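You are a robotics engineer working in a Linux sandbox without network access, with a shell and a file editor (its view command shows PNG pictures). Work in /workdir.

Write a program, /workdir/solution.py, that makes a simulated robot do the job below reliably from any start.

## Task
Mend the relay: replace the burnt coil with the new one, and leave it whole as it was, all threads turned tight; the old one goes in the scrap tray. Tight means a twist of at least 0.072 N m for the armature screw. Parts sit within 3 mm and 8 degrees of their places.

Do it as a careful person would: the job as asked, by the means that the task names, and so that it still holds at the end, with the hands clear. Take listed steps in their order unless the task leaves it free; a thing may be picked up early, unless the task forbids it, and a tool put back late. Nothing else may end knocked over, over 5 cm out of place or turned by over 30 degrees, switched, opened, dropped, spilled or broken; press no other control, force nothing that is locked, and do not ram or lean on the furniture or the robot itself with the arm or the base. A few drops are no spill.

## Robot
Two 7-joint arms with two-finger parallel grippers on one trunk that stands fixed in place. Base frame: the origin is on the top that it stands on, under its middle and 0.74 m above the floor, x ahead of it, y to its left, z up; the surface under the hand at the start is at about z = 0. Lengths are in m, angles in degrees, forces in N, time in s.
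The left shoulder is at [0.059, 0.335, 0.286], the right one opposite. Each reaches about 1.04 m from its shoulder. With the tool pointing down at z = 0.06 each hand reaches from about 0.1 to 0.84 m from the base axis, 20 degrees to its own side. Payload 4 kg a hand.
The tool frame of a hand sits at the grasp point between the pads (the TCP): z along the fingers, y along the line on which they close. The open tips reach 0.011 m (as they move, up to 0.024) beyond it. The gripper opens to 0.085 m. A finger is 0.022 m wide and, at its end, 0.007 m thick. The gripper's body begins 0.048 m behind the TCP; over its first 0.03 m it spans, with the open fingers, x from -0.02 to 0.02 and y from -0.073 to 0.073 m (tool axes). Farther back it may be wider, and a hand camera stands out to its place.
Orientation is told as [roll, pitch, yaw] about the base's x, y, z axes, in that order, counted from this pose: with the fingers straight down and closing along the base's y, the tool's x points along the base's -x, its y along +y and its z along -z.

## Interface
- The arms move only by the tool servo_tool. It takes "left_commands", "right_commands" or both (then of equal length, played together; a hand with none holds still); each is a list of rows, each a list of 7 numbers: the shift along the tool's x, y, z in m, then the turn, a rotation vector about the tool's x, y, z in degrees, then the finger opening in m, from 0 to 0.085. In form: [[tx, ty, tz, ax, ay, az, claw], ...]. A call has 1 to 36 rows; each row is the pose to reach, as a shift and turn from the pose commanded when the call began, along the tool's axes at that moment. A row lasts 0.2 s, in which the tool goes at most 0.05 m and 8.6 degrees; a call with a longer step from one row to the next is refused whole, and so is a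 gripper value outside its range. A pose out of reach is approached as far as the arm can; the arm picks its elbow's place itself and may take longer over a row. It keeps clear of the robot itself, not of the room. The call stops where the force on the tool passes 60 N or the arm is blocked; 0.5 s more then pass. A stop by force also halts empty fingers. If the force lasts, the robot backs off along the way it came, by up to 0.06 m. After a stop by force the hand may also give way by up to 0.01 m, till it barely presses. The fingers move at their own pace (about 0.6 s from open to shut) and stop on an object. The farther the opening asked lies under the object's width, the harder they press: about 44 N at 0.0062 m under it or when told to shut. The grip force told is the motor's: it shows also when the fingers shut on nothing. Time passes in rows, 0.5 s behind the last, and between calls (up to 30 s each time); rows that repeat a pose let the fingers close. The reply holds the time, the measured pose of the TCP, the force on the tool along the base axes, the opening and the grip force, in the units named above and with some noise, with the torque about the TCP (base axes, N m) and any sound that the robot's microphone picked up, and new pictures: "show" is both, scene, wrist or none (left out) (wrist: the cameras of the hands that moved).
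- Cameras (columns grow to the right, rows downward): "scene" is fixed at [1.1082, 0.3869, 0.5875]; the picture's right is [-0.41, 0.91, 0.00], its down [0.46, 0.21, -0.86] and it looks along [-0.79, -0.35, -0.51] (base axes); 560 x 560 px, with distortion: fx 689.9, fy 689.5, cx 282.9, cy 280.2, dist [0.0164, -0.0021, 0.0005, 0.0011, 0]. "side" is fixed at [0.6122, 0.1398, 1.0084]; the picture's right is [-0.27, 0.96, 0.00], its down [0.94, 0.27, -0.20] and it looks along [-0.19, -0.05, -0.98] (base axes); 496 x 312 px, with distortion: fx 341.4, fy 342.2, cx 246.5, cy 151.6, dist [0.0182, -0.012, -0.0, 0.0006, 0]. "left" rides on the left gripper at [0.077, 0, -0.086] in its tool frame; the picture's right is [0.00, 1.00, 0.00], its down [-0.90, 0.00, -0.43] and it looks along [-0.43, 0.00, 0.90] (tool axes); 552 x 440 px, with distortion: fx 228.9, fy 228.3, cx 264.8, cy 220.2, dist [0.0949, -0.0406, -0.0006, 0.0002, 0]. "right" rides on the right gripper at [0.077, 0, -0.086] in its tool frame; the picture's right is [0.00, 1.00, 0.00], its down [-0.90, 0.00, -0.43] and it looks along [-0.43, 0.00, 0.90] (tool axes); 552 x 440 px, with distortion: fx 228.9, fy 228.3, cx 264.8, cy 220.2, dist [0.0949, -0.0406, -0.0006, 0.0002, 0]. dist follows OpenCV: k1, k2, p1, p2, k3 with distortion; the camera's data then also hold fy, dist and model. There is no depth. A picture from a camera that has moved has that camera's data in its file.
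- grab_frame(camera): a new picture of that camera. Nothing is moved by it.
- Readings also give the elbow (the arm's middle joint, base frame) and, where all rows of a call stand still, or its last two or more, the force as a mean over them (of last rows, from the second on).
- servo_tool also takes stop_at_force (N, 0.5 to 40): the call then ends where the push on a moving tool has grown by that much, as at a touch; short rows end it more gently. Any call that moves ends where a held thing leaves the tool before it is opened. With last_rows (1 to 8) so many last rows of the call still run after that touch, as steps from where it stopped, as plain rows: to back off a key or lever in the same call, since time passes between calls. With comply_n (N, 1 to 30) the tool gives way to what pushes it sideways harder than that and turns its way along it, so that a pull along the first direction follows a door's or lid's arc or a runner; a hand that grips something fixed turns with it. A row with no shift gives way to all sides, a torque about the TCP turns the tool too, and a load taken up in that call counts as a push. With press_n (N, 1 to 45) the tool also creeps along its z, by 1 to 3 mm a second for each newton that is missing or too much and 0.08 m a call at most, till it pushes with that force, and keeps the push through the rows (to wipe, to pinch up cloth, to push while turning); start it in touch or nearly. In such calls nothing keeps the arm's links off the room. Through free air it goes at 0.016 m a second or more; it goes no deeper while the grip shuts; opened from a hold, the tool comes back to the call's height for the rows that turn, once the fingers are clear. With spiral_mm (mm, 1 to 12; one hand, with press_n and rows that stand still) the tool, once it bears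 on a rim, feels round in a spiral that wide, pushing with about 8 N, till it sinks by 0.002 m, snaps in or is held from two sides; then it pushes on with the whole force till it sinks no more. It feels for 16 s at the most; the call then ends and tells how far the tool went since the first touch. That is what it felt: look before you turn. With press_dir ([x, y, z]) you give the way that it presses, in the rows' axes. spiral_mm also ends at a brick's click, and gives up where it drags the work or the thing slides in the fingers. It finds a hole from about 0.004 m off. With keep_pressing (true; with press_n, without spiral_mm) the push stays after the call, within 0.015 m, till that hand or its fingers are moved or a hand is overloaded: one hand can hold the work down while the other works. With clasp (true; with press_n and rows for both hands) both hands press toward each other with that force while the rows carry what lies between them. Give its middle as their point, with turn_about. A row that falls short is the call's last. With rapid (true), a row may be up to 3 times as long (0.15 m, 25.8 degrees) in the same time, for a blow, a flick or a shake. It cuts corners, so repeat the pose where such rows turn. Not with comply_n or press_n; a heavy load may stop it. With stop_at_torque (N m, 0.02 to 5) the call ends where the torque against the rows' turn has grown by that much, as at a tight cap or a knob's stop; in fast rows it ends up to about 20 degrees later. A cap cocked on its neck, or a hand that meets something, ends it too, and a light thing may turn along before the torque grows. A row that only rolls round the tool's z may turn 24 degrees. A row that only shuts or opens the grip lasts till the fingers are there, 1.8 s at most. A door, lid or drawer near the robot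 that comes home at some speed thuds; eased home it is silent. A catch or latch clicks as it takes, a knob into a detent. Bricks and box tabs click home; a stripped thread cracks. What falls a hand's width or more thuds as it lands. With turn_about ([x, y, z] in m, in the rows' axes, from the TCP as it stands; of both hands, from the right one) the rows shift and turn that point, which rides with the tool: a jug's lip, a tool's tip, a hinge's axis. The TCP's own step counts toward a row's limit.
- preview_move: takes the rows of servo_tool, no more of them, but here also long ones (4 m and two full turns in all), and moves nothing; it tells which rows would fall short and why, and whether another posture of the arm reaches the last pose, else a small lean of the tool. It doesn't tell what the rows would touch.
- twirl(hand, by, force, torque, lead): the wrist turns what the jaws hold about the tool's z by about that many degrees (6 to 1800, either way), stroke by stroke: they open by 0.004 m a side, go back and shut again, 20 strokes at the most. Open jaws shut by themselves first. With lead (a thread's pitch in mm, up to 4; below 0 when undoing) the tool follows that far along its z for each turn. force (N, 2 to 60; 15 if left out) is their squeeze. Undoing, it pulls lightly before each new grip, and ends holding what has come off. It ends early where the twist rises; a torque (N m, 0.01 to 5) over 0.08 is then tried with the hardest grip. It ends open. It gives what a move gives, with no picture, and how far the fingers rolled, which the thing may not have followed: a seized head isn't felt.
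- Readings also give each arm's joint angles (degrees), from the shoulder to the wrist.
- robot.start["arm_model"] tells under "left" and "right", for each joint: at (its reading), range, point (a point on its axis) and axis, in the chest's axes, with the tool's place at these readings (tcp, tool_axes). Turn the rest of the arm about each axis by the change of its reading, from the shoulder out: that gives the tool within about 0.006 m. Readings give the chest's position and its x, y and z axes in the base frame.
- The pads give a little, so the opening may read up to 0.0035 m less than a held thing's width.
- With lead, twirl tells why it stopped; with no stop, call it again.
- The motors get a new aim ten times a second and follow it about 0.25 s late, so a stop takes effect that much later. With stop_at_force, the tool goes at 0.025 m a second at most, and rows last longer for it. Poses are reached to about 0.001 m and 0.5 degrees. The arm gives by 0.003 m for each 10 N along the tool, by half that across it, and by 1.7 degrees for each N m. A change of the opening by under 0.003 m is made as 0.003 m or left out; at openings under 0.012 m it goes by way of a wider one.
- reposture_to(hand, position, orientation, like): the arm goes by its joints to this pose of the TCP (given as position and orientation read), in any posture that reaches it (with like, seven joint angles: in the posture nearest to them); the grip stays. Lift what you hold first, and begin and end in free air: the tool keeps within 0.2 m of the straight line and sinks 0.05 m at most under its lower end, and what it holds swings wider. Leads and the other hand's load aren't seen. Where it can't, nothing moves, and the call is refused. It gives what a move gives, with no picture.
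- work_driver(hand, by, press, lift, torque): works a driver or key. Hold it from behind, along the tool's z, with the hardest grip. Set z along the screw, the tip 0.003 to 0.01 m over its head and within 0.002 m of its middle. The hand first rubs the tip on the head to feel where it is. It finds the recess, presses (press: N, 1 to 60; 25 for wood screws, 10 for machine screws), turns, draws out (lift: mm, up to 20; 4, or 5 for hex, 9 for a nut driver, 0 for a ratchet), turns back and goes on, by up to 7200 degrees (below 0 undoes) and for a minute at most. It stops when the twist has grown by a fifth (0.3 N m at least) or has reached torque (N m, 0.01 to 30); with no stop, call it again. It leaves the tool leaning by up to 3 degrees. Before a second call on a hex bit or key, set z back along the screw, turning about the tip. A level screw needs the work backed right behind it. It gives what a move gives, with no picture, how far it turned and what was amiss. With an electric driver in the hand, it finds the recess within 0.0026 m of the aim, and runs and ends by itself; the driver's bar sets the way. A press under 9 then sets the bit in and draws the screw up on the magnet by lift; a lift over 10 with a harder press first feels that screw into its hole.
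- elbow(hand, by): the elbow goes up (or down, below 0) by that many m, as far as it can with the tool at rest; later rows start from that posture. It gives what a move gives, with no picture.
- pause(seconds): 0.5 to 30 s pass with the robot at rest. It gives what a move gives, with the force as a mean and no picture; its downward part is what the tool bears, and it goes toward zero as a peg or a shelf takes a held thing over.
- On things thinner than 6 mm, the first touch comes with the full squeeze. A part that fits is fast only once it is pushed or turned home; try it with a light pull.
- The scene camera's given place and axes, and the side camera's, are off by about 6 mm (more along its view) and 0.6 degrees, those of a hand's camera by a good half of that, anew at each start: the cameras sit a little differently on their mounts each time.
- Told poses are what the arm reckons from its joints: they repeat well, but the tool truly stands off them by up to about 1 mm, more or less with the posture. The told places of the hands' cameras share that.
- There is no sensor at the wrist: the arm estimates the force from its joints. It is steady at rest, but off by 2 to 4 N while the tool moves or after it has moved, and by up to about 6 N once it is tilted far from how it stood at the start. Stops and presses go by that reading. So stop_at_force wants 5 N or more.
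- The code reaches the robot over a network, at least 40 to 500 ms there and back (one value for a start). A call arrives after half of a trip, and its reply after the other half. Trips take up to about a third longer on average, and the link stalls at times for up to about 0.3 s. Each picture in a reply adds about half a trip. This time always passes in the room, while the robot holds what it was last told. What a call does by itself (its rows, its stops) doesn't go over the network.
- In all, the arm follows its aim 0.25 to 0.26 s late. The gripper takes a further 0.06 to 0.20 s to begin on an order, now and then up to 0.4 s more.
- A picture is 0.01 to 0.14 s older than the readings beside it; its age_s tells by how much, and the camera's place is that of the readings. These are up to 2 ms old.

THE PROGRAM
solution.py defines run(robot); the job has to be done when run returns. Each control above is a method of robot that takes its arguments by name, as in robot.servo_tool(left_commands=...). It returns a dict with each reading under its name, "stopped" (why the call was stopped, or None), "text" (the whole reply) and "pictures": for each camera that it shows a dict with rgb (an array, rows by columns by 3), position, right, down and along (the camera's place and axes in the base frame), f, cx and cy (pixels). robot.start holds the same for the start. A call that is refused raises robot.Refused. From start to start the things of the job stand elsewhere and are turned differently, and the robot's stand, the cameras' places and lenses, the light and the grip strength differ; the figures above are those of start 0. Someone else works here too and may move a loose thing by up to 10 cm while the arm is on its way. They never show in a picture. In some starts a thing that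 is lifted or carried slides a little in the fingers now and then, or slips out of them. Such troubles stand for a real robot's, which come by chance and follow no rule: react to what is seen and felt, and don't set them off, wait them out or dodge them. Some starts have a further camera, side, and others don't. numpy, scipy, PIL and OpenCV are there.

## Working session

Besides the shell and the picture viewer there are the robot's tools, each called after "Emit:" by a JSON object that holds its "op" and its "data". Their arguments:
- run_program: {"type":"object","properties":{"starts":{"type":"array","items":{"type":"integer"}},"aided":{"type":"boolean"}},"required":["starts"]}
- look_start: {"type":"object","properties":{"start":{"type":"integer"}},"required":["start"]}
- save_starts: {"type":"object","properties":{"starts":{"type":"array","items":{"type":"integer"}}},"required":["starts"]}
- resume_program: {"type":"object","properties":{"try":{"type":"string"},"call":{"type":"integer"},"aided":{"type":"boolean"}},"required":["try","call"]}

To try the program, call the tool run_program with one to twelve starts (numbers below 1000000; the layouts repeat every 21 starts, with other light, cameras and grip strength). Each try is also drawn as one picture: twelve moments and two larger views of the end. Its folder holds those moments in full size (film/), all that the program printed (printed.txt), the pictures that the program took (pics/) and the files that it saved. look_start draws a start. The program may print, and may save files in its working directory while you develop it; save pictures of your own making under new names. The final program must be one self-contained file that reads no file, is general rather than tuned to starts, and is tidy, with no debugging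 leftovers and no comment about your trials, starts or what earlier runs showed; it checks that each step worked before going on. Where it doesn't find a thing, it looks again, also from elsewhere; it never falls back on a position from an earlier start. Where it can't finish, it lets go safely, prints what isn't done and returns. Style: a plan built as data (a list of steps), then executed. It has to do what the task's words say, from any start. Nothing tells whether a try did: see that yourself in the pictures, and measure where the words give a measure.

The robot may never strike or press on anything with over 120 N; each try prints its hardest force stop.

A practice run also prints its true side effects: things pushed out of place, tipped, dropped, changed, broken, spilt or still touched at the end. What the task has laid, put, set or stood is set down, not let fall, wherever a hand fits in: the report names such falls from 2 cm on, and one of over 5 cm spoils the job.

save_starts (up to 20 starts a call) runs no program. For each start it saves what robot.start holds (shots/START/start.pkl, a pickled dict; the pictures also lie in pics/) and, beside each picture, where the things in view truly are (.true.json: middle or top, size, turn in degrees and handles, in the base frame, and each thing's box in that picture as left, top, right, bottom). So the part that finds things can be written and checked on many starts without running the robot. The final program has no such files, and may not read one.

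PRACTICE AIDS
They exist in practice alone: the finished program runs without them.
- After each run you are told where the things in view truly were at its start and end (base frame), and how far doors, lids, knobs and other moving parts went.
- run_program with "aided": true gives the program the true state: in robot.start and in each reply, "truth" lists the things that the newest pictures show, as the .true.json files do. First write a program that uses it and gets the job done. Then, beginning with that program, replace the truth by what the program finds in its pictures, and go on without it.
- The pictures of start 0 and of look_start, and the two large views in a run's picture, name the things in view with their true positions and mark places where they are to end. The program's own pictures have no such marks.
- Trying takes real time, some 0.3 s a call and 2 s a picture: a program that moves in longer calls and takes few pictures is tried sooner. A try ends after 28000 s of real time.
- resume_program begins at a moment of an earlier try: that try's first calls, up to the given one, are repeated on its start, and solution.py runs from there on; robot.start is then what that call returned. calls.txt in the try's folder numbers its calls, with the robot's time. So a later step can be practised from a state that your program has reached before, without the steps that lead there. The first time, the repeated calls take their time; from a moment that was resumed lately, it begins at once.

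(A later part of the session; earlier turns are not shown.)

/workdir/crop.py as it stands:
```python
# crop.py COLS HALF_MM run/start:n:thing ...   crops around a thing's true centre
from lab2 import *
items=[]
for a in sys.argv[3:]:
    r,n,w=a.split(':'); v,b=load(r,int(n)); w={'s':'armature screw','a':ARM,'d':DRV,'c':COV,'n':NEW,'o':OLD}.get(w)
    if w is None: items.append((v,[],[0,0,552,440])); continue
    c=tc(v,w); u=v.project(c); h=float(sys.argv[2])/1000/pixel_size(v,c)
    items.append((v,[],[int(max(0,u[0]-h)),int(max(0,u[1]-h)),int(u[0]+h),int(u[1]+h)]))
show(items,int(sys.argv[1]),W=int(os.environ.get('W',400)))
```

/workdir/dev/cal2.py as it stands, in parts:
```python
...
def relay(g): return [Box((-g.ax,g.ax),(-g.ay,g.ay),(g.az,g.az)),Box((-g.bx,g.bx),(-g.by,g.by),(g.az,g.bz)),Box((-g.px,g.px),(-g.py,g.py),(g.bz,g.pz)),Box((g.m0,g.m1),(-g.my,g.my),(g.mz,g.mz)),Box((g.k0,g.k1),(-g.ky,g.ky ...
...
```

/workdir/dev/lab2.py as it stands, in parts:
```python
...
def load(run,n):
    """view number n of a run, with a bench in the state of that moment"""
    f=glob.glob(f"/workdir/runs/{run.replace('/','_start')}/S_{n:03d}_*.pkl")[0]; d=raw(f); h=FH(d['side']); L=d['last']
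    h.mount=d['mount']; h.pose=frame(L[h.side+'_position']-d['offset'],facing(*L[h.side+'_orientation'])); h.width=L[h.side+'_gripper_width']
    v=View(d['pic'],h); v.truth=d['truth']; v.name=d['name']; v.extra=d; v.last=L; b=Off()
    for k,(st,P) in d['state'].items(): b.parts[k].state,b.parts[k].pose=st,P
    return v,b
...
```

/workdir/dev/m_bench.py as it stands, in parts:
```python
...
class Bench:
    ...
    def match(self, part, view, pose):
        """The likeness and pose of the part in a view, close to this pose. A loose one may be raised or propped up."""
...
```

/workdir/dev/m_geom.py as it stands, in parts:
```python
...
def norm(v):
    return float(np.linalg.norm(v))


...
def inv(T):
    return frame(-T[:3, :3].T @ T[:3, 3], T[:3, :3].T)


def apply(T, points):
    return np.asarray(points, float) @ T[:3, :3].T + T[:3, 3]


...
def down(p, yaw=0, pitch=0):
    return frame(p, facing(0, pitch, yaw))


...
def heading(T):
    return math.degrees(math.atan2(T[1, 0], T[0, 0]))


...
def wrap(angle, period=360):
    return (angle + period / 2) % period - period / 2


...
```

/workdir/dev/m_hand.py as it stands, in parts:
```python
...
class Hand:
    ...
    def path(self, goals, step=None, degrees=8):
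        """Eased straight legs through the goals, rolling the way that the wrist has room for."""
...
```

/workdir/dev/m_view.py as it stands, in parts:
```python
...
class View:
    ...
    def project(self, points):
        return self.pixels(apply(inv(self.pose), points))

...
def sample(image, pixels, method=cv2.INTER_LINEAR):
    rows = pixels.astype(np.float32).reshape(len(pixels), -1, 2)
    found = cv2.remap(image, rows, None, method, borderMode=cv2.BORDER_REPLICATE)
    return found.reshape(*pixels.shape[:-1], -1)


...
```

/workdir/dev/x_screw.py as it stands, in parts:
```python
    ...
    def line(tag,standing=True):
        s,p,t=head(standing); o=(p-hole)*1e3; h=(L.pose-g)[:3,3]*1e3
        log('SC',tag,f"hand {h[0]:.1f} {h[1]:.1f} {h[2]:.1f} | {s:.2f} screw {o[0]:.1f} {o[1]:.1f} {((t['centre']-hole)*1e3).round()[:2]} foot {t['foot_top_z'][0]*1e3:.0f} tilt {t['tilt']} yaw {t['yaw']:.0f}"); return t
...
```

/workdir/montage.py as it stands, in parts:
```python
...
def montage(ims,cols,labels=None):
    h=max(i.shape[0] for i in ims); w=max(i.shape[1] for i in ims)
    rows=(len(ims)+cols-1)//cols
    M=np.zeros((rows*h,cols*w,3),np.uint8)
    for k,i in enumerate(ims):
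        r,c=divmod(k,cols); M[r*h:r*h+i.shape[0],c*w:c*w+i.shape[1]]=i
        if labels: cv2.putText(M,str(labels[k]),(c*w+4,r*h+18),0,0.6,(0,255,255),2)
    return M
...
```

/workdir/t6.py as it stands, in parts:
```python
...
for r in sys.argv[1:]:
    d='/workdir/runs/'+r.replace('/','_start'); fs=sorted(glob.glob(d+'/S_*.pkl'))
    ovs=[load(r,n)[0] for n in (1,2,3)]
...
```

View /workdir/m.png

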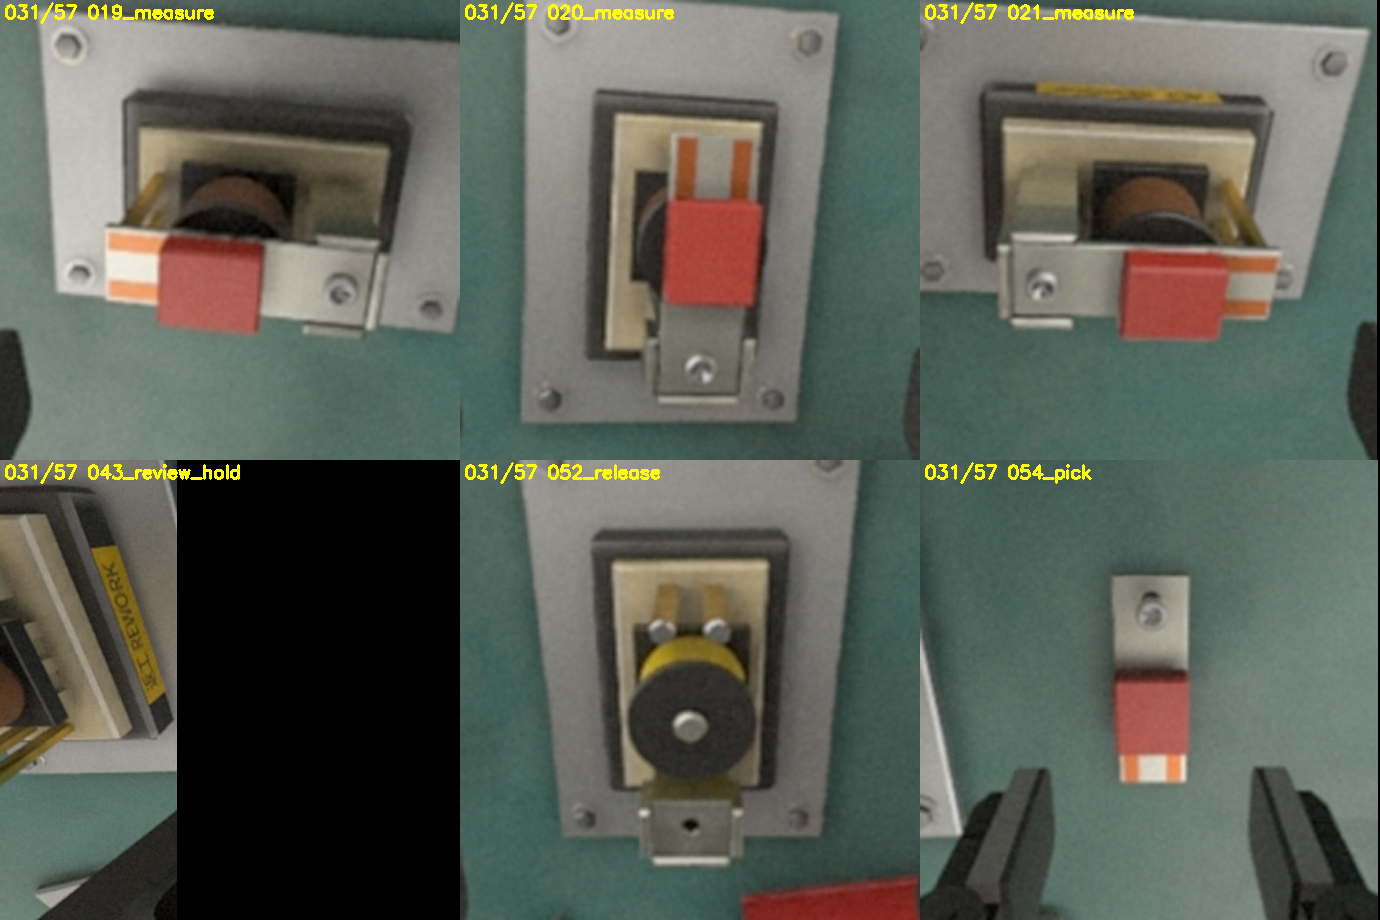

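```bash
cd /workdir && cat > t9.py <<'E'
from lab2 import *
ims=[];L=[]
def rect(v,b,z):
    P=b.relay.pose; xs,ys=np.meshgrid(np.arange(-.012,-.042,-.0001),np.arange(.02,-.02,-.0001),indexing='ij')
    pts=apply(P,np.stack([xs,ys,0*xs+z],-1)); im=sample(v.rgb,v.project(pts),cv2.INTER_CUBIC)[...,::-1]
    im=np.clip(im,0,255).astype(np.uint8).copy()
    for y in(-15,-10,10,15): cv2.line(im,(200-10*y,0),(200-10*y,12),(0,255,0),1)
    for x in(-15,-20,-25,-30,-35,-40): cv2.line(im,(0,-120-10*x),(12,-120-10*x),(0,255,0),1)
    return im
r='031/57'; _,b=load(r,30)
for z in(.077,.080,.083):
    for n in(19,21,52,40):
        v,_=load(r,n); v.hand.mount=load(r,40)[0].hand.mount; ims.append(rect(v,b,z)); L.append(f'{n} z{z}')
cv2.imwrite('m.png',montage(ims,4,L))
E
./py t9.py
```

```text
(no output)
```

View /workdir/m.png

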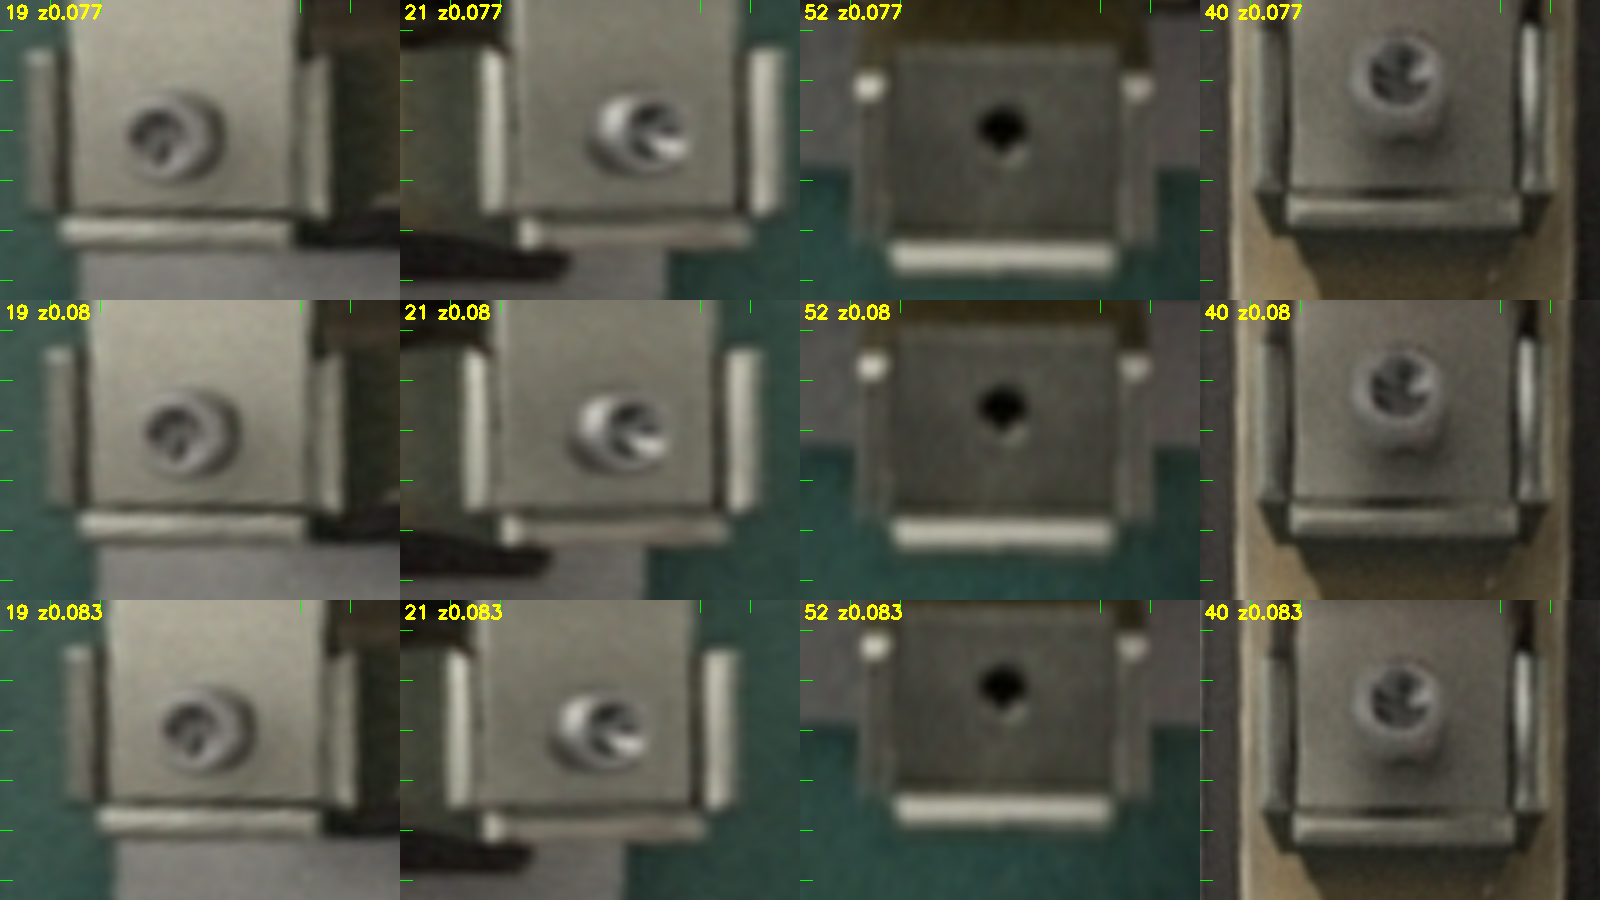

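```bash
cd /workdir && for s in 43 48 51 57 56 60; do echo "### $s"; grep " head \|lower armature\|SCREW\|TROUBLE\|REVIEW arm\|INHAND relay arm" runs/031_start$s/log.txt | sed 's/  */ /g; s/\[ /[/g; s/ \]/]/g; s/ q \[[^]]*\]//; s/_lead_screw_in//' | cut -c1-150 | head -32; done
```

```text
### 43
[324 t883] INHAND relay armature left [5.8 0.03 19.6] belief [5.8 0. 19.54] yaw 180.0 tilt 0 z 0.096
[333 t901] lower armature 0.3 [534.9 189.4] err [0.1 -0.57 -0.14] yaw 0.0 tilt 0/0
[390 t1033] INHAND relay armature left [5.2 0.35 18.9] belief [5.6 0. 18.84] yaw 180.0 tilt 0 z 0.019
[394 t1042] head 063 0.95 off [0.4 0.] to hole [0.69 0.25 2.8] true [0.79 -0.81] [0.08, 0.093] 0
[396 t1046] head 064 0.94 off [0.4 0.] to hole [0.19 0.35 3.5] true [0.79 -0.81] [0.08, 0.093] 0
[398 t1050] lower armature 0.3 [507.3 69.6] err [-0.3 -0.43 -0.14] yaw 0.3 tilt 0/0
[399 t1051] head 065_fit_armature 0.87 off [0.4 0.6] to hole [0.4 0.6 0.] true [0.79 0.19] [0.076, 0.089] 0
### 48
[294 t828] INHAND relay armature left [6.96 0.93 20.91] belief [6.76 0. 20.09] yaw -180.0 tilt 0 z 0.095
[303 t848] lower armature 0.0 [707.5 169.8] err [-0.26 -0.15 0.21] yaw 0.2 tilt 0/0
[359 t986] INHAND relay armature left [7.27 0.17 19.67] belief [6.44 0. 19.48] yaw -180.0 tilt 0 z 0.019
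[363 t996] head 063 0.80 off [0.1 0.1] to hole [0.12 0.18 3.32] true [-0.5 0.38] [0.08, 0.093] 0
[365 t1001] lower armature 0.1 [559.1 69.6] err [0.63 -0.4 0.33] yaw -0.0 tilt 0/0
[366 t1002] head 064_fit_armature 0.86 off [-0.1 -0.4] to hole [-0.1 -0.4 0.] true [-0.5 0.38] [0.076, 0.089] 0
### 51
[249 t745] INHAND relay armature left [7.23 -0.05 19.73] belief [6.37 0. 19.78] yaw 180.0 tilt 0 z 0.096
[255 t761] lower armature -1.0 [397.3 209.6] err [0.86 -0.38 -0.76] yaw 0.1 tilt 0/0
[314 t914] INHAND relay armature left [7.17 -0.34 19.08] belief [6.29 0. 18.54] yaw -180.0 tilt 0 z 0.019
[318 t924] head 057 0.84 off [0. 0.4] to hole [0.08 -0.3 3.36] true [-0.96 -0.02] [0.08, 0.093] 0
[322 t932] lower armature 0.3 [408.5 69.7] err [0.21 -0.29 0.56] yaw 0.2 tilt 0/0
[323 t933] head 058_fit_armature 0.84 off [0.2 0.3] to hole [0.2 0.3 0.] true [0.04 -0.02] [0.076, 0.089] 0
### 57
[241 t646] INHAND relay armature left [7.27 0.09 19.71] belief [5.59 0. 19.76] yaw 180.0 tilt 0 z 0.095
[249 t660] lower armature -0.0 [535.1 240.1] err [1.65 0.13 -0.59] yaw -0.3 tilt 0/0
[306 t786] INHAND relay armature left [5.93 0.1 18.79] belief [5.46 0. 19.06] yaw 180.0 tilt 0 z 0.018
[310 t794] head 057 0.87 off [0.5 0.8] to hole [1.02 0.37 3.5] true [0.35 0.88] [0.08, 0.093] 0
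[312 t798] head 058 0.85 off [0.6 0.8] to hole [0.12 0.17 3.6] true [-0.65 -0.12] [0.08, 0.093] 0
[314 t802] lower armature 0.1 [507.7 120.] err [0.27 -0.02 -0.47] yaw 0.2 tilt 0/0
[315 t803] head 059_fit_armature 0.93 off [0.3 -0.3] to hole [0.3 -0.3 0.] true [0.35 -0.12] [0.076, 0.089] 0
### 56
[253 t643] INHAND relay armature left [5.8 -0.16 19.4] belief [5.34 0. 18.52] yaw 180.0 tilt 0 z 0.095
[260 t667] lower armature -0.0 [549. 183.8] err [0.06 -1.89 -0.12] yaw 0.1 tilt 0/0
[319 t780] INHAND relay armature left [-5.2 -0.02 19.17] belief [-5.52 0. 18.98] yaw 90.0 tilt 0 z 0.019
[323 t790] head 057 0.43 off [-3.7 -4.3] to hole [-3.23 -4.36 3.43] true [0.33 0.2] [0.08, 0.093] 1
[325 t793] head 058 0.41 off [-3.7 -4.3] to hole [-3.93 -3.96 3.93] true [-0.67 0.2] [0.081, 0.094] 1
[327 t797] head 059 0.41 off [-3.7 -4.3] to hole [-4.33 -4.36 3.63] true [-0.67 0.2] [0.081, 0.094] 1
[329 t800] head 060 0.41 off [3.2 -0.8] to hole [3.37 -1.26 3.33] true [0.33 -0.8] [0.08, 0.093] 1
[331 t804] head 061 0.41 off [3.2 -0.8] to hole [0.47 0.08 3.73] true [-2.67 1.2] [0.081, 0.094] 1
[333 t807] head 062 0.42 off [3.2 -0.7] to hole [0.07 -0.06 3.43] true [-2.67 0.2] [0.08, 0.093] 1
[338 t814] lower armature -0.2 [508.1 70.] err [-0.46 -0.08 -0.27] yaw 0.1 tilt 0/0
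[339 t816] head 063_fit_armature 0.44 off [5.2 -5.7] to hole [5.2 -5.7 0.] true [0.33 0.2] [0.076, 0.089] 0
[339 t816] TROUBLE Retry the screw does not stand in its hole ['fit_armature:1444']
[341 t821] SCREW [0.487, 0.208, 0.01] tilt 26
[342 t822] REVIEW armature 065_review_hold [-2.9 -0.04 7.96] [-0.03 23.75 -0.03] err [-3.18 -0.65 -2.81] yaw -0.9 tilt 24/26
[343 t825] SCREW [0.486, 0.209, 0.03] tilt 2
[346 t832] lower armature -0.7 [528.2 209.8] err [-4.38 -0.2 -0.65] yaw 0.1 tilt 0/1
[361 t864] INHAND relay armature left [6.77 0.04 19.21] belief [6.42 0. 18.74] yaw -180.0 tilt 0 z 0.019
[365 t872] head 071 0.87 off [-1.5 0.4] to hole [-2.09 -0.29 3.46] true [-1.67 -0.8] [0.08, 0.093] 0
[367 t876] head 072 0.88 off [-1.5 0.4] to hole [0.01 0.21 3.56] true [0.33 0.2] [0.081, 0.094] 0
[372 t882] lower armature 3.8 [508.4 69.3] err [-0.12 0.26 0.7] yaw 0.1 tilt 0/0
[372 t882] TROUBLE Retry the armature does not lie down on its posts ['fit_armature:1441']
[374 t888] SCREW [0.484, 0.21, 0.022] tilt 7
[375 t888] REVIEW armature 074_review_hold [0.52 -0. -0.15] [-0. -5.08 -0.04] err [-0.14 -0.65 2.25] yaw 0.1 tilt 5/7
[376 t890] SCREW [0.483, 0.21, 0.025] tilt 2
[379 t897] lower armature 2.2 [518.8 210.1] err [0.14 0.14 2.14] yaw -0.3 tilt 0/1
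[395 t922] INHAND relay armature left [4.64 0.55 18.69] belief [4.19 0. 18.51] yaw 180.0 tilt 0 z 0.019
[399 t930] head 080 0.81 off [-0.4 1.3] to hole [-0.69 1.09 3.16] true [-0.67 1.2] [0.08, 0.093] 0
[401 t934] head 081 0.81 off [-0.4 1.3] to hole [0.21 0.09 3.46] true [0.33 0.2] [0.08, 0.093] 0
[404 t939] lower armature 0.3 [506.8 69.4] err [0.58 -0.62 0.19] yaw 0.3 tilt 0/0
[405 t940] head 082_fit_armature 0.81 off [-0.4 0.2] to hole [-0.4 0.2 0.] true [0.33 0.2] [0.076, 0.089] 0
[587 t1381] TROUBLE Retry the cover has been moved ['fit_cover:1458', 'lift:1303', 'pick:1155', 'look:1147']
### 60
[40 t149] TROUBLE Retry the new coil has been moved ['ready_coil:1343']
[281 t754] INHAND relay armature left [7.44 -0.16 20.69] belief [5.82 0. 19.47] yaw 180.0 tilt 0 z 0.095
[289 t782] lower armature -0.4 [540. 183.5] err [-0.06 -1.75 0.01] yaw -0.1 tilt 0/0
[341 t912] INHAND relay armature left [-6.56 -0.01 20.71] belief [-6.47 0. 19.6] yaw 90.0 tilt 0 z 0.019
[345 t923] head 064 0.48 off [-1.9 -6.] to hole [-1.6 -6.19 3.76] true [1.14 1.36] [0.08, 0.094] 0
[347 t927] lower armature 0.4 [558.7 69.8] err [0.16 -0.26 0.83] yaw 0.2 tilt 0/0
[348 t928] head 065_fit_armature 0.44 off [-2.4 1.3] to hole [-2.4 1.3 0.] true [0.14 0.36] [0.076, 0.089] 0
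[348 t928] TROUBLE Retry the screw does not stand in its hole ['fit_armature:1444']
[350 t934] SCREW [0.475, 0.21, 0.016] tilt 16
[351 t936] REVIEW armature 067_review_hold [-1.07 -0.02 4.36] [-0.07 15.55 -0.11] err [-1.09 0.14 -0.37] yaw 0.1 tilt 16/16
[352 t938] SCREW [0.473, 0.21, 0.032] tilt 1
[356 t946] lower armature -0.5 [513.6 210.] err [-2.17 0.08 0.] yaw -0.3 tilt 0/1
[371 t981] SCREW [0.474, 0.214, 0.005] tilt 58
[372 t982] INHAND relay armature left [6.5 0.22 19.6] belief [5.54 0. 19.09] yaw 180.0 tilt 0 z 0.019
[376 t992] head 073 0.51 off [-5.8 2.1] to hole [-5.47 2.24 3.11] true [-0.86 3.36] [0.083, 0.099] 58
[381 t1000] lower armature 0.4 [557.9 70.3] err [0.32 0.29 0.82] yaw -0.2 tilt 0/0
[382 t1001] head 074_fit_armature 0.37 off [-6. 2.7] to hole [-6. 2.7 0.] true [-0.86 3.36] [0.074, 0.091] 58
[382 t1001] TROUBLE Retry the screw does not stand in its hole ['fit_armature:1444']
[387 t1015] lower armature 0.1 [505.3 209.8] err [0.69 -0.23 0.53] yaw 0.3 tilt 0/0
[400 t1039] INHAND relay armature left [6.7 -0.01 21.] belief [5.64 0. 20.28] yaw -180.0 tilt 0 z 0.019
[404 t1048] head 082 0.55 off [-5.7 1.9] to hole [-4.77 2.32 3.51] true [-0.86 3.36] [0.084, 0.1] 57
[406 t1052] head 083 0.50 off [-5.7 1.8] to hole [-6.27 1.62 3.01] true [-1.86 3.36] [0.083, 0.1] 57
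[408 t1056] head 084 0.54 off [-5.7 1.8] to hole [-5.17 1.82 3.41] true [-0.86 3.36] [0.083, 0.1] 57
[410 t1059] head 085 0.51 off [-5.7 1.8] to hole [-6.07 2.22 3.71] true [-1.86 3.36] [0.084, 0.1] 57
[412 t1063] head 086 0.54 off [-5.7 1.9] to hole [-5.27 1.32 3.51] true [-0.86 2.36] [0.084, 0.1] 57
[414 t1067] head 087 0.53 off [-5.7 1.8] to hole [-5.67 2.02 3.01] true [-1.86 3.36] [0.083, 0.1] 57
[416 t1071] lower armature 0.1 [557.9 69.6] err [0.23 -0.28 0.53] yaw -0.1 tilt 0/1
[417 t1072] head 088_fit_armature 0.41 off [-0.7 -0.6] to hole [-0.7 -0.6 0.] true [-0.86 3.36] [0.075, 0.091] 57
[466 t1191] TROUBLE Retry the driver does not meet the screw ['tighten_screw:1653']
[488 t1261] TROUBLE Retry the driver does not meet the screw ['tighten_screw:1653']
[514 t1337] TROUBLE Retry the driver does not meet the screw ['tighten_screw:1653']
[537 t1410] TROUBLE Retry the driver does not meet the screw ['tighten_screw:1653']
```

```bash
cd /workdir && W=170 ./lg 031/61 686 790 | grep -v "match\|search\|close" | head -40; echo; W=250 ./lg 031/54 20 50 | head -30
```

```text
[687 t1885] INHAND relay armature left [6.6 0.09 20.] belief [6.66 0. 19.68] yaw -180.0 tilt 0 z 0.018
[688 t1887] SLIDE relay armature left [3.56 11.41 86.34] belief [6.66 0. 19.68] yaw 174.0 tilt 0 z 0.007
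[688 t1887] SCREW [0.411, 0.215, 0.004] tilt 73
[688 t1887] STOPPED stopped in row 6 (left hand): the held thing left the tool; the commanded pose is now the measured one
[688 t1887] TROUBLE Slipped the armature slipped from the left hand ['fit_armature:1438', 'hover:1191', 'carry:1187', 'move:246', 'play:238', 'send:207', 'check_hold:202'
[688 t1887] == recover
[689 t1889] AT relay armature [0.528, 0.18, 0.007] yaw 174.0 tilt 0
[690 t1891] == fit_armature
[707 t1944] INHAND relay armature left [6.13 -0.02 19.5] belief [5.76 0. 19.17] yaw 174.0 tilt 0 z 0.018
[708 t1946] spot armature [489.6 209.63 -0.08]
[715 t1961] lower armature 0.3 [494.9 209.2] q [9. 42. -10. 105. 12. 33. 154.] err [0.21 -0.76 -0.49] yaw 0.6 tilt 0/0
[716 t1963] AT relay armature [0.489, 0.21, 0.007] yaw 179.0 tilt 0
[723 t1978] MOVED relay armature [0.478, 0.281, 0.007] yaw -170.0 tilt 0
[723 t1978] TROUBLE Retry the armature has been moved ['fit_armature:1436', 'lift:1303', 'pick:1155', 'look:1147']
[723 t1978] == recover
[724 t1984] == fit_armature
[737 t2012] INHAND relay armature left [6.18 0.68 19.] belief [5.6 0. 19.48] yaw -170.0 tilt 0 z 0.019
[738 t2013] spot armature [489.6 209.63 -0.08]
[745 t2028] lower armature -0.1 [495.3 209.7] q [9. 42. -10. 105. 12. 34. 154.] err [0.7 -0.23 -0.88] yaw -0.0 tilt 0/0
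[746 t2030] AT relay armature [0.489, 0.21, 0.007] yaw -180.0 tilt 0
[759 t2056] INHAND relay armature left [6.7 0.63 19.] belief [5.73 0. 18.99] yaw 180.0 tilt 0 z 0.019
[760 t2058] SLIDE relay armature left [8.35 25.52 86.93] belief [5.73 0. 18.99] yaw -177.0 tilt 0 z 0.007
[760 t2058] STOPPED stopped in row 7 (left hand): the held thing left the tool; the commanded pose is now the measured one
[760 t2058] TROUBLE Slipped the armature slipped from the left hand ['fit_armature:1438', 'hover:1191', 'carry:1187', 'move:246', 'play:238', 'send:207', 'check_hold:202'
[760 t2058] == recover
[761 t2060] AT relay armature [0.492, 0.182, 0.007] yaw -177.0 tilt 0
[762 t2062] == fit_armature
[780 t2115] INHAND relay armature left [6.89 0.49 18.9] belief [5.65 0. 19.38] yaw -178.0 tilt 0 z 0.019
[781 t2116] spot armature [489.6 209.63 -0.08]
[788 t2131] lower armature 0.2 [495.3 209.] q [12. 42. -6. 105. 8. 33. 158.] err [0.68 -0.92 -0.59] yaw 0.2 tilt 0/0
[789 t2132] AT relay armature [0.489, 0.209, 0.007] yaw -180.0 tilt 0

[22 t104] match new coil loose 011_pick 0.77 d [0.24 0.01 0.] err [0.4 -0.17 0.76] yaw -1.5 tilt 0/0
[23 t106] close left True 0.0353 [-1.1, -1.0, 1.2] [0.0, 14.5, 166.7] q [13. 59. 1. 61. -1. 46. 1.]
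[24 t108] INHAND coil left [-2.59 0.03 18.23] belief [-2.62 0. 17.75] yaw 152.0 tilt 0 z 0.041
[25 t109] spot new coil [480. 260.04 0.85]
[26 t115] SLIDE coil left [9.81 0.87 39.82] belief [-2.62 0. 17.75] yaw 155.0 tilt 6 z 0.03
[27 t116] REVIEW new coil 013_review_hold [7.24 -0.21 13.08] [-0.02 -17.89 -0.04] err [-5.83 4.37 8.11] yaw -19.4 tilt 18/6
[31 t123] lower new coil 9.3 [461.7 269.5] q [-23. 38. -25. 142. 7. -24. 28.] err [-8.27 5.9 5.05] yaw -20.9 tilt 0/24
[31 t123] spot new coil [440. 220.04 0.85]
[33 t130] REVIEW new coil 014_review_hold [-2.12 0.06 12.13] [0. 7.34 0.01] err [-2.71 -4.2 -6.81] yaw -21.0 tilt 7/24
[37 t138] lower new coil -2.5 [430.3 202.] q [84. 64. 77. 118. -53. 48. -43.] err [-3.18 -4.84 -5.74] yaw -19.9 tilt 0/16
[38 t140] AT coil [0.443, 0.227, 0.021] yaw -116.0 tilt 0
[40 t142] match new coil parked 015_release 0.68 d [2.93 6.4 0.] err [-0.07 -0.56 0.76] yaw -0.3 tilt 0/0
[44 t152] match new coil parked 016_ready_coil 0.74 d [0.1 0.3 0.] err [0.03 -0.25 0.76] yaw -0.4 tilt 0/0
[44 t152] tabs 016_ready_coil 0.057 true side 0
[45 t156] TEXT ['left hand out of reach, approached as far as the arm can: row 13 (row 13: joint 4 at its end (1 is at the shoulder); short by 0.005 m and 7.0 degrees)']
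[46 t157] TEXT ['left hand out of reach, approached as far as the arm can: row 1 (row 1: joint 4 at its end (1 is at the shoulder); short by 0.003 m and 4.0 degrees)']
[46 t157] TROUBLE Retry the left hand fell short of its goal ['ready_coil:1341', 'look:344', 'move:250']
[46 t157] == recover
[47 t159] == ready_coil
```

```bash
cd /workdir && W=170 ./lg 031/47 53 95 | head -24; ls runs/031_start47 | grep S_ | tail -22 | tr '\n' ' '; W=400 ./py crop.py 4 85 031/47:{17,18,19,20,21,22,24,26}:c
```

```text
[53 t200] SLIDE relay cover left [11.1 -78.54 60.88] belief [-0.07 0. 14.98] yaw 171.0 tilt 90 z 0.028
[53 t200] STOPPED stopped in row 15 (left hand): the held thing left the tool; the commanded pose is now the measured one
[53 t200] TROUBLE Slipped the cover slipped from the left hand ['set_aside:1325', 'set_down:1244', 'bring:1200', 'hover:1191', 'carry:1187', 'move:246', 'play:238', 'send
[53 t200] == recover
[54 t202] AT relay cover [0.556, 0.295, 0.028] yaw 171.0 tilt 90
[55 t204] == set_aside
[57 t207] match cover lost 017_find 0.74 d [0. 0.01 0.] err [20.02 -161.92 7.72] yaw -80.9 tilt 0/90
[57 t207] search cover 017_find 0.74 [576.02 133.08 35.72] err [20.02 -161.92 7.72] yaw -80.9 tilt 0/90
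[60 t216] match cover lost 018_find 0.54 d [-8.99 -12.5 0.] err [11.03 -174.42 7.72] yaw -80.9 tilt 0/90
[64 t225] match cover lost 019_find 0.70 d [2.22 -6.26 0.] err [22.24 -168.18 7.72] yaw -80.9 tilt 0/90
[67 t234] match cover loose 020_pick 0.45 d [3.69 -9.55 0.] err [25.94 -177.73 7.72] yaw -80.1 tilt 0/90
[67 t234] match cover loose 020_pick 0.73 d [-0.16 -0. 0.] err [82.76 -42.01 7.72] yaw 7.8 tilt 0/90
[67 t234] search cover 020_pick 0.73 [638.76 252.99 35.72] err [82.76 -42.01 7.72] yaw 7.8 tilt 0/90
[67 t234] TROUBLE Retry the cover has been moved ['set_aside:1324', 'lift:1303', 'pick:1152', 'look:1147']
[67 t234] == recover
[68 t240] == set_aside
[70 t246] match cover loose 021_pick 0.35 d [11.08 -0.71 0.] err [93.84 -42.71 7.72] yaw 2.8 tilt 0/90
[70 t246] match cover loose 021_pick 0.74 d [-0.03 3.75 0.] err [29.87 -141.93 7.72] yaw -80.9 tilt 0/90
[70 t246] search cover 021_pick 0.74 [585.87 153.07 35.72] err [29.87 -141.93 7.72] yaw -80.9 tilt 0/90
[70 t246] TROUBLE Retry the cover has been moved ['set_aside:1324', 'lift:1303', 'pick:1152', 'look:1147']
[70 t246] == recover
[71 t252] == set_aside
[73 t258] match cover loose 022_pick 0.35 d [-0.34 -6.33 0.] err [29.53 -148.25 7.72] yaw -82.6 tilt 0/90
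[73 t258] match cover loose 022_pick 0.78 d [-0.03 -0.04 0.] err [85.77 -35.25 7.72] yaw 6.9 tilt 0/90
S_007_measure.pkl S_008_measure.pkl S_009_pick.pkl S_010_pick.pkl S_011_pick.pkl S_012_review_hold.pkl S_013_review_hold.pkl S_014_release.pkl S_015_ready_coil.pkl S_016_ready_coil.pkl S_017_find.pkl S_018_find.pkl S_019_find.pkl S_020_pick.pkl S_021_pick.pkl S_022_pick.pkl S_023_pick.pkl S_024_pick.pkl S_025_pick.pkl S_026_pick.pkl S_027_pick.pkl S_028_pick.pkl 
```

View /workdir/m.png

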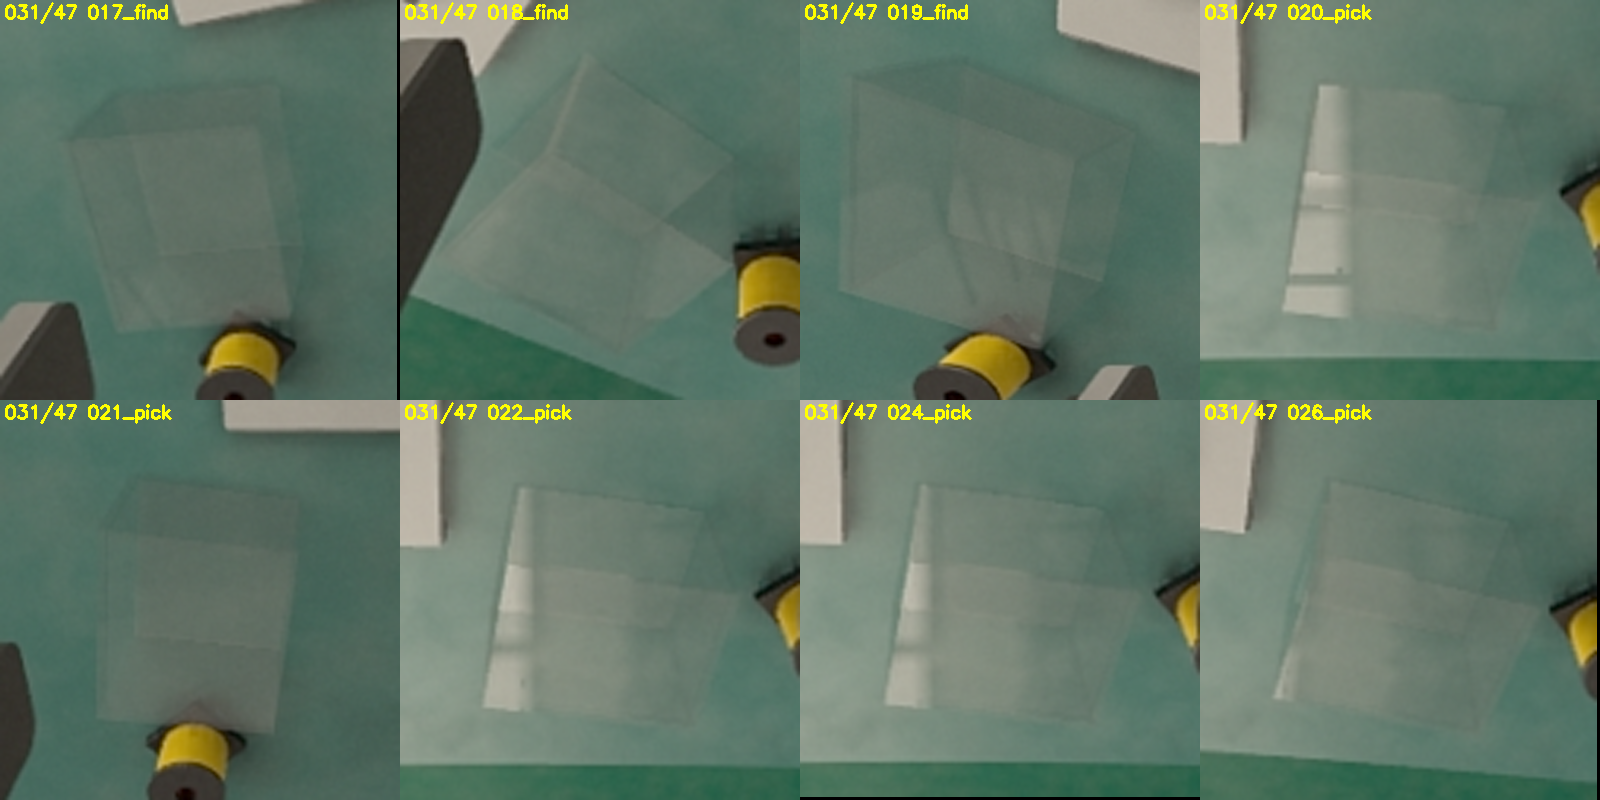

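```bash
cd /workdir && cat > t10.py <<'E'
from lab2 import *
for d in sorted(glob.glob('runs/031_start*')):
    r=d[5:].replace('_start','/'); fs=sorted(glob.glob(d+'/S_*.pkl')); out=[]
    for f,g in zip(fs,fs[1:]):
        if 'pick' in f and 'pick' not in g:
            v,b=load(r,int(os.path.basename(f)[2:5])); A=b.armature
            if A.pose is None or norm(A.centre-v.tool[:3,3])>.03 or abs(v.last['left_gripper_width']-.045)>.003: continue
            s,p=b.match(A,v,A.pose); e=inv(v.tool)@p@down((0,0,.0255),0)
            out.append(f"{os.path.basename(f)[2:5]}:{A.state[0]} {e[0,3]*1e3:.1f},{e[1,3]*1e3:.1f},{wrap(heading(e),180):.1f}")
    print(r,' | '.join(out[:8]))
E
./py t10.py; W=200 ./lg 031/60 356 373; W=330 ./py crop.py 4 16 031/60:{68,70,71,72,73,74,81,88}:s
```

```text
031/42 
031/43 046:f -0.2,-0.1,-0.6 | 061:p -0.4,0.4,-0.5
031/45 
031/47 
031/48 046:f 0.2,-0.2,0.0 | 061:p 0.4,-0.2,0.1
031/49 052:f -0.1,0.1,-0.0 | 059:l 0.1,1.8,-0.2 | 073:p -0.3,-0.7,0.0 | 082:p -0.4,0.0,0.0 | 092:p -0.3,0.2,-0.0 | 104:l 0.1,0.1,-0.1 | 110:p 0.7,-0.2,-0.0 | 121:p -0.2,0.3,0.0
031/51 040:f 0.5,0.3,-0.3 | 055:p -0.4,0.0,0.0
031/54 
031/56 040:f -0.7,0.3,-0.4 | 055:p 0.5,0.7,0.0 | 069:p -0.4,-0.0,-0.4 | 078:p -1.9,0.2,-0.2
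031/57 040:f -0.7,0.6,-0.1 | 055:p -0.6,0.1,0.2
031/60 047:f -0.2,0.4,-0.3 | 062:p -0.5,0.2,-0.2 | 071:p -0.5,-0.7,0.2 | 080:p -0.3,-0.0,0.0
031/61 117:f 0.1,-0.5,-0.2 | 132:p 0.6,-0.8,0.1 | 137:l -0.3,0.0,0.4 | 145:l -0.4,-0.5,0.2 | 151:p -0.2,0.0,0.0 | 156:l -0.1,-0.3,0.0 | 162:p -0.1,-0.3,-0.0 | 172:p -0.8,0.5,0.1
[356 t946] lower armature -0.5 [513.6 210.] q [24. 52. 20. 84. -20. 63. 3.] err [-2.17 0.08 0.] yaw -0.3 tilt 0/1
[357 t948] AT relay armature [0.502, 0.21, 0.007] yaw 180.0 tilt 0
[359 t951] match armature parked 068_release 0.81 d [2.26 0.52 0.] err [0.12 0.19 0.41] yaw -0.4 tilt 0/0
[359 t951] == fit_armature
[363 t964] match armature parked 069_pick 0.86 d [-0.63 0.35 0.] err [-0.52 0.55 0.41] yaw -0.7 tilt 0/0
[364 t969] match armature parked 070_pick 0.87 d [0.69 -0.26 0.] err [0.17 0.29 0.41] yaw -0.4 tilt 0/0
[370 t979] match armature parked 071_pick 0.85 d [-0.12 0.01 0.] err [0.06 0.3 0.41] yaw -0.3 tilt 0/0
[371 t981] SCREW [0.474, 0.214, 0.005] tilt 58
[371 t981] close left True 0.0219 [2.5, -0.5, 1.1] [-0.1, 0.0, -0.1] q [10. 43. -7. 103. 8. 35. 158.]
[372 t982] INHAND relay armature left [6.5 0.22 19.6] belief [5.54 0. 19.09] yaw 180.0 tilt 0 z 0.019
```

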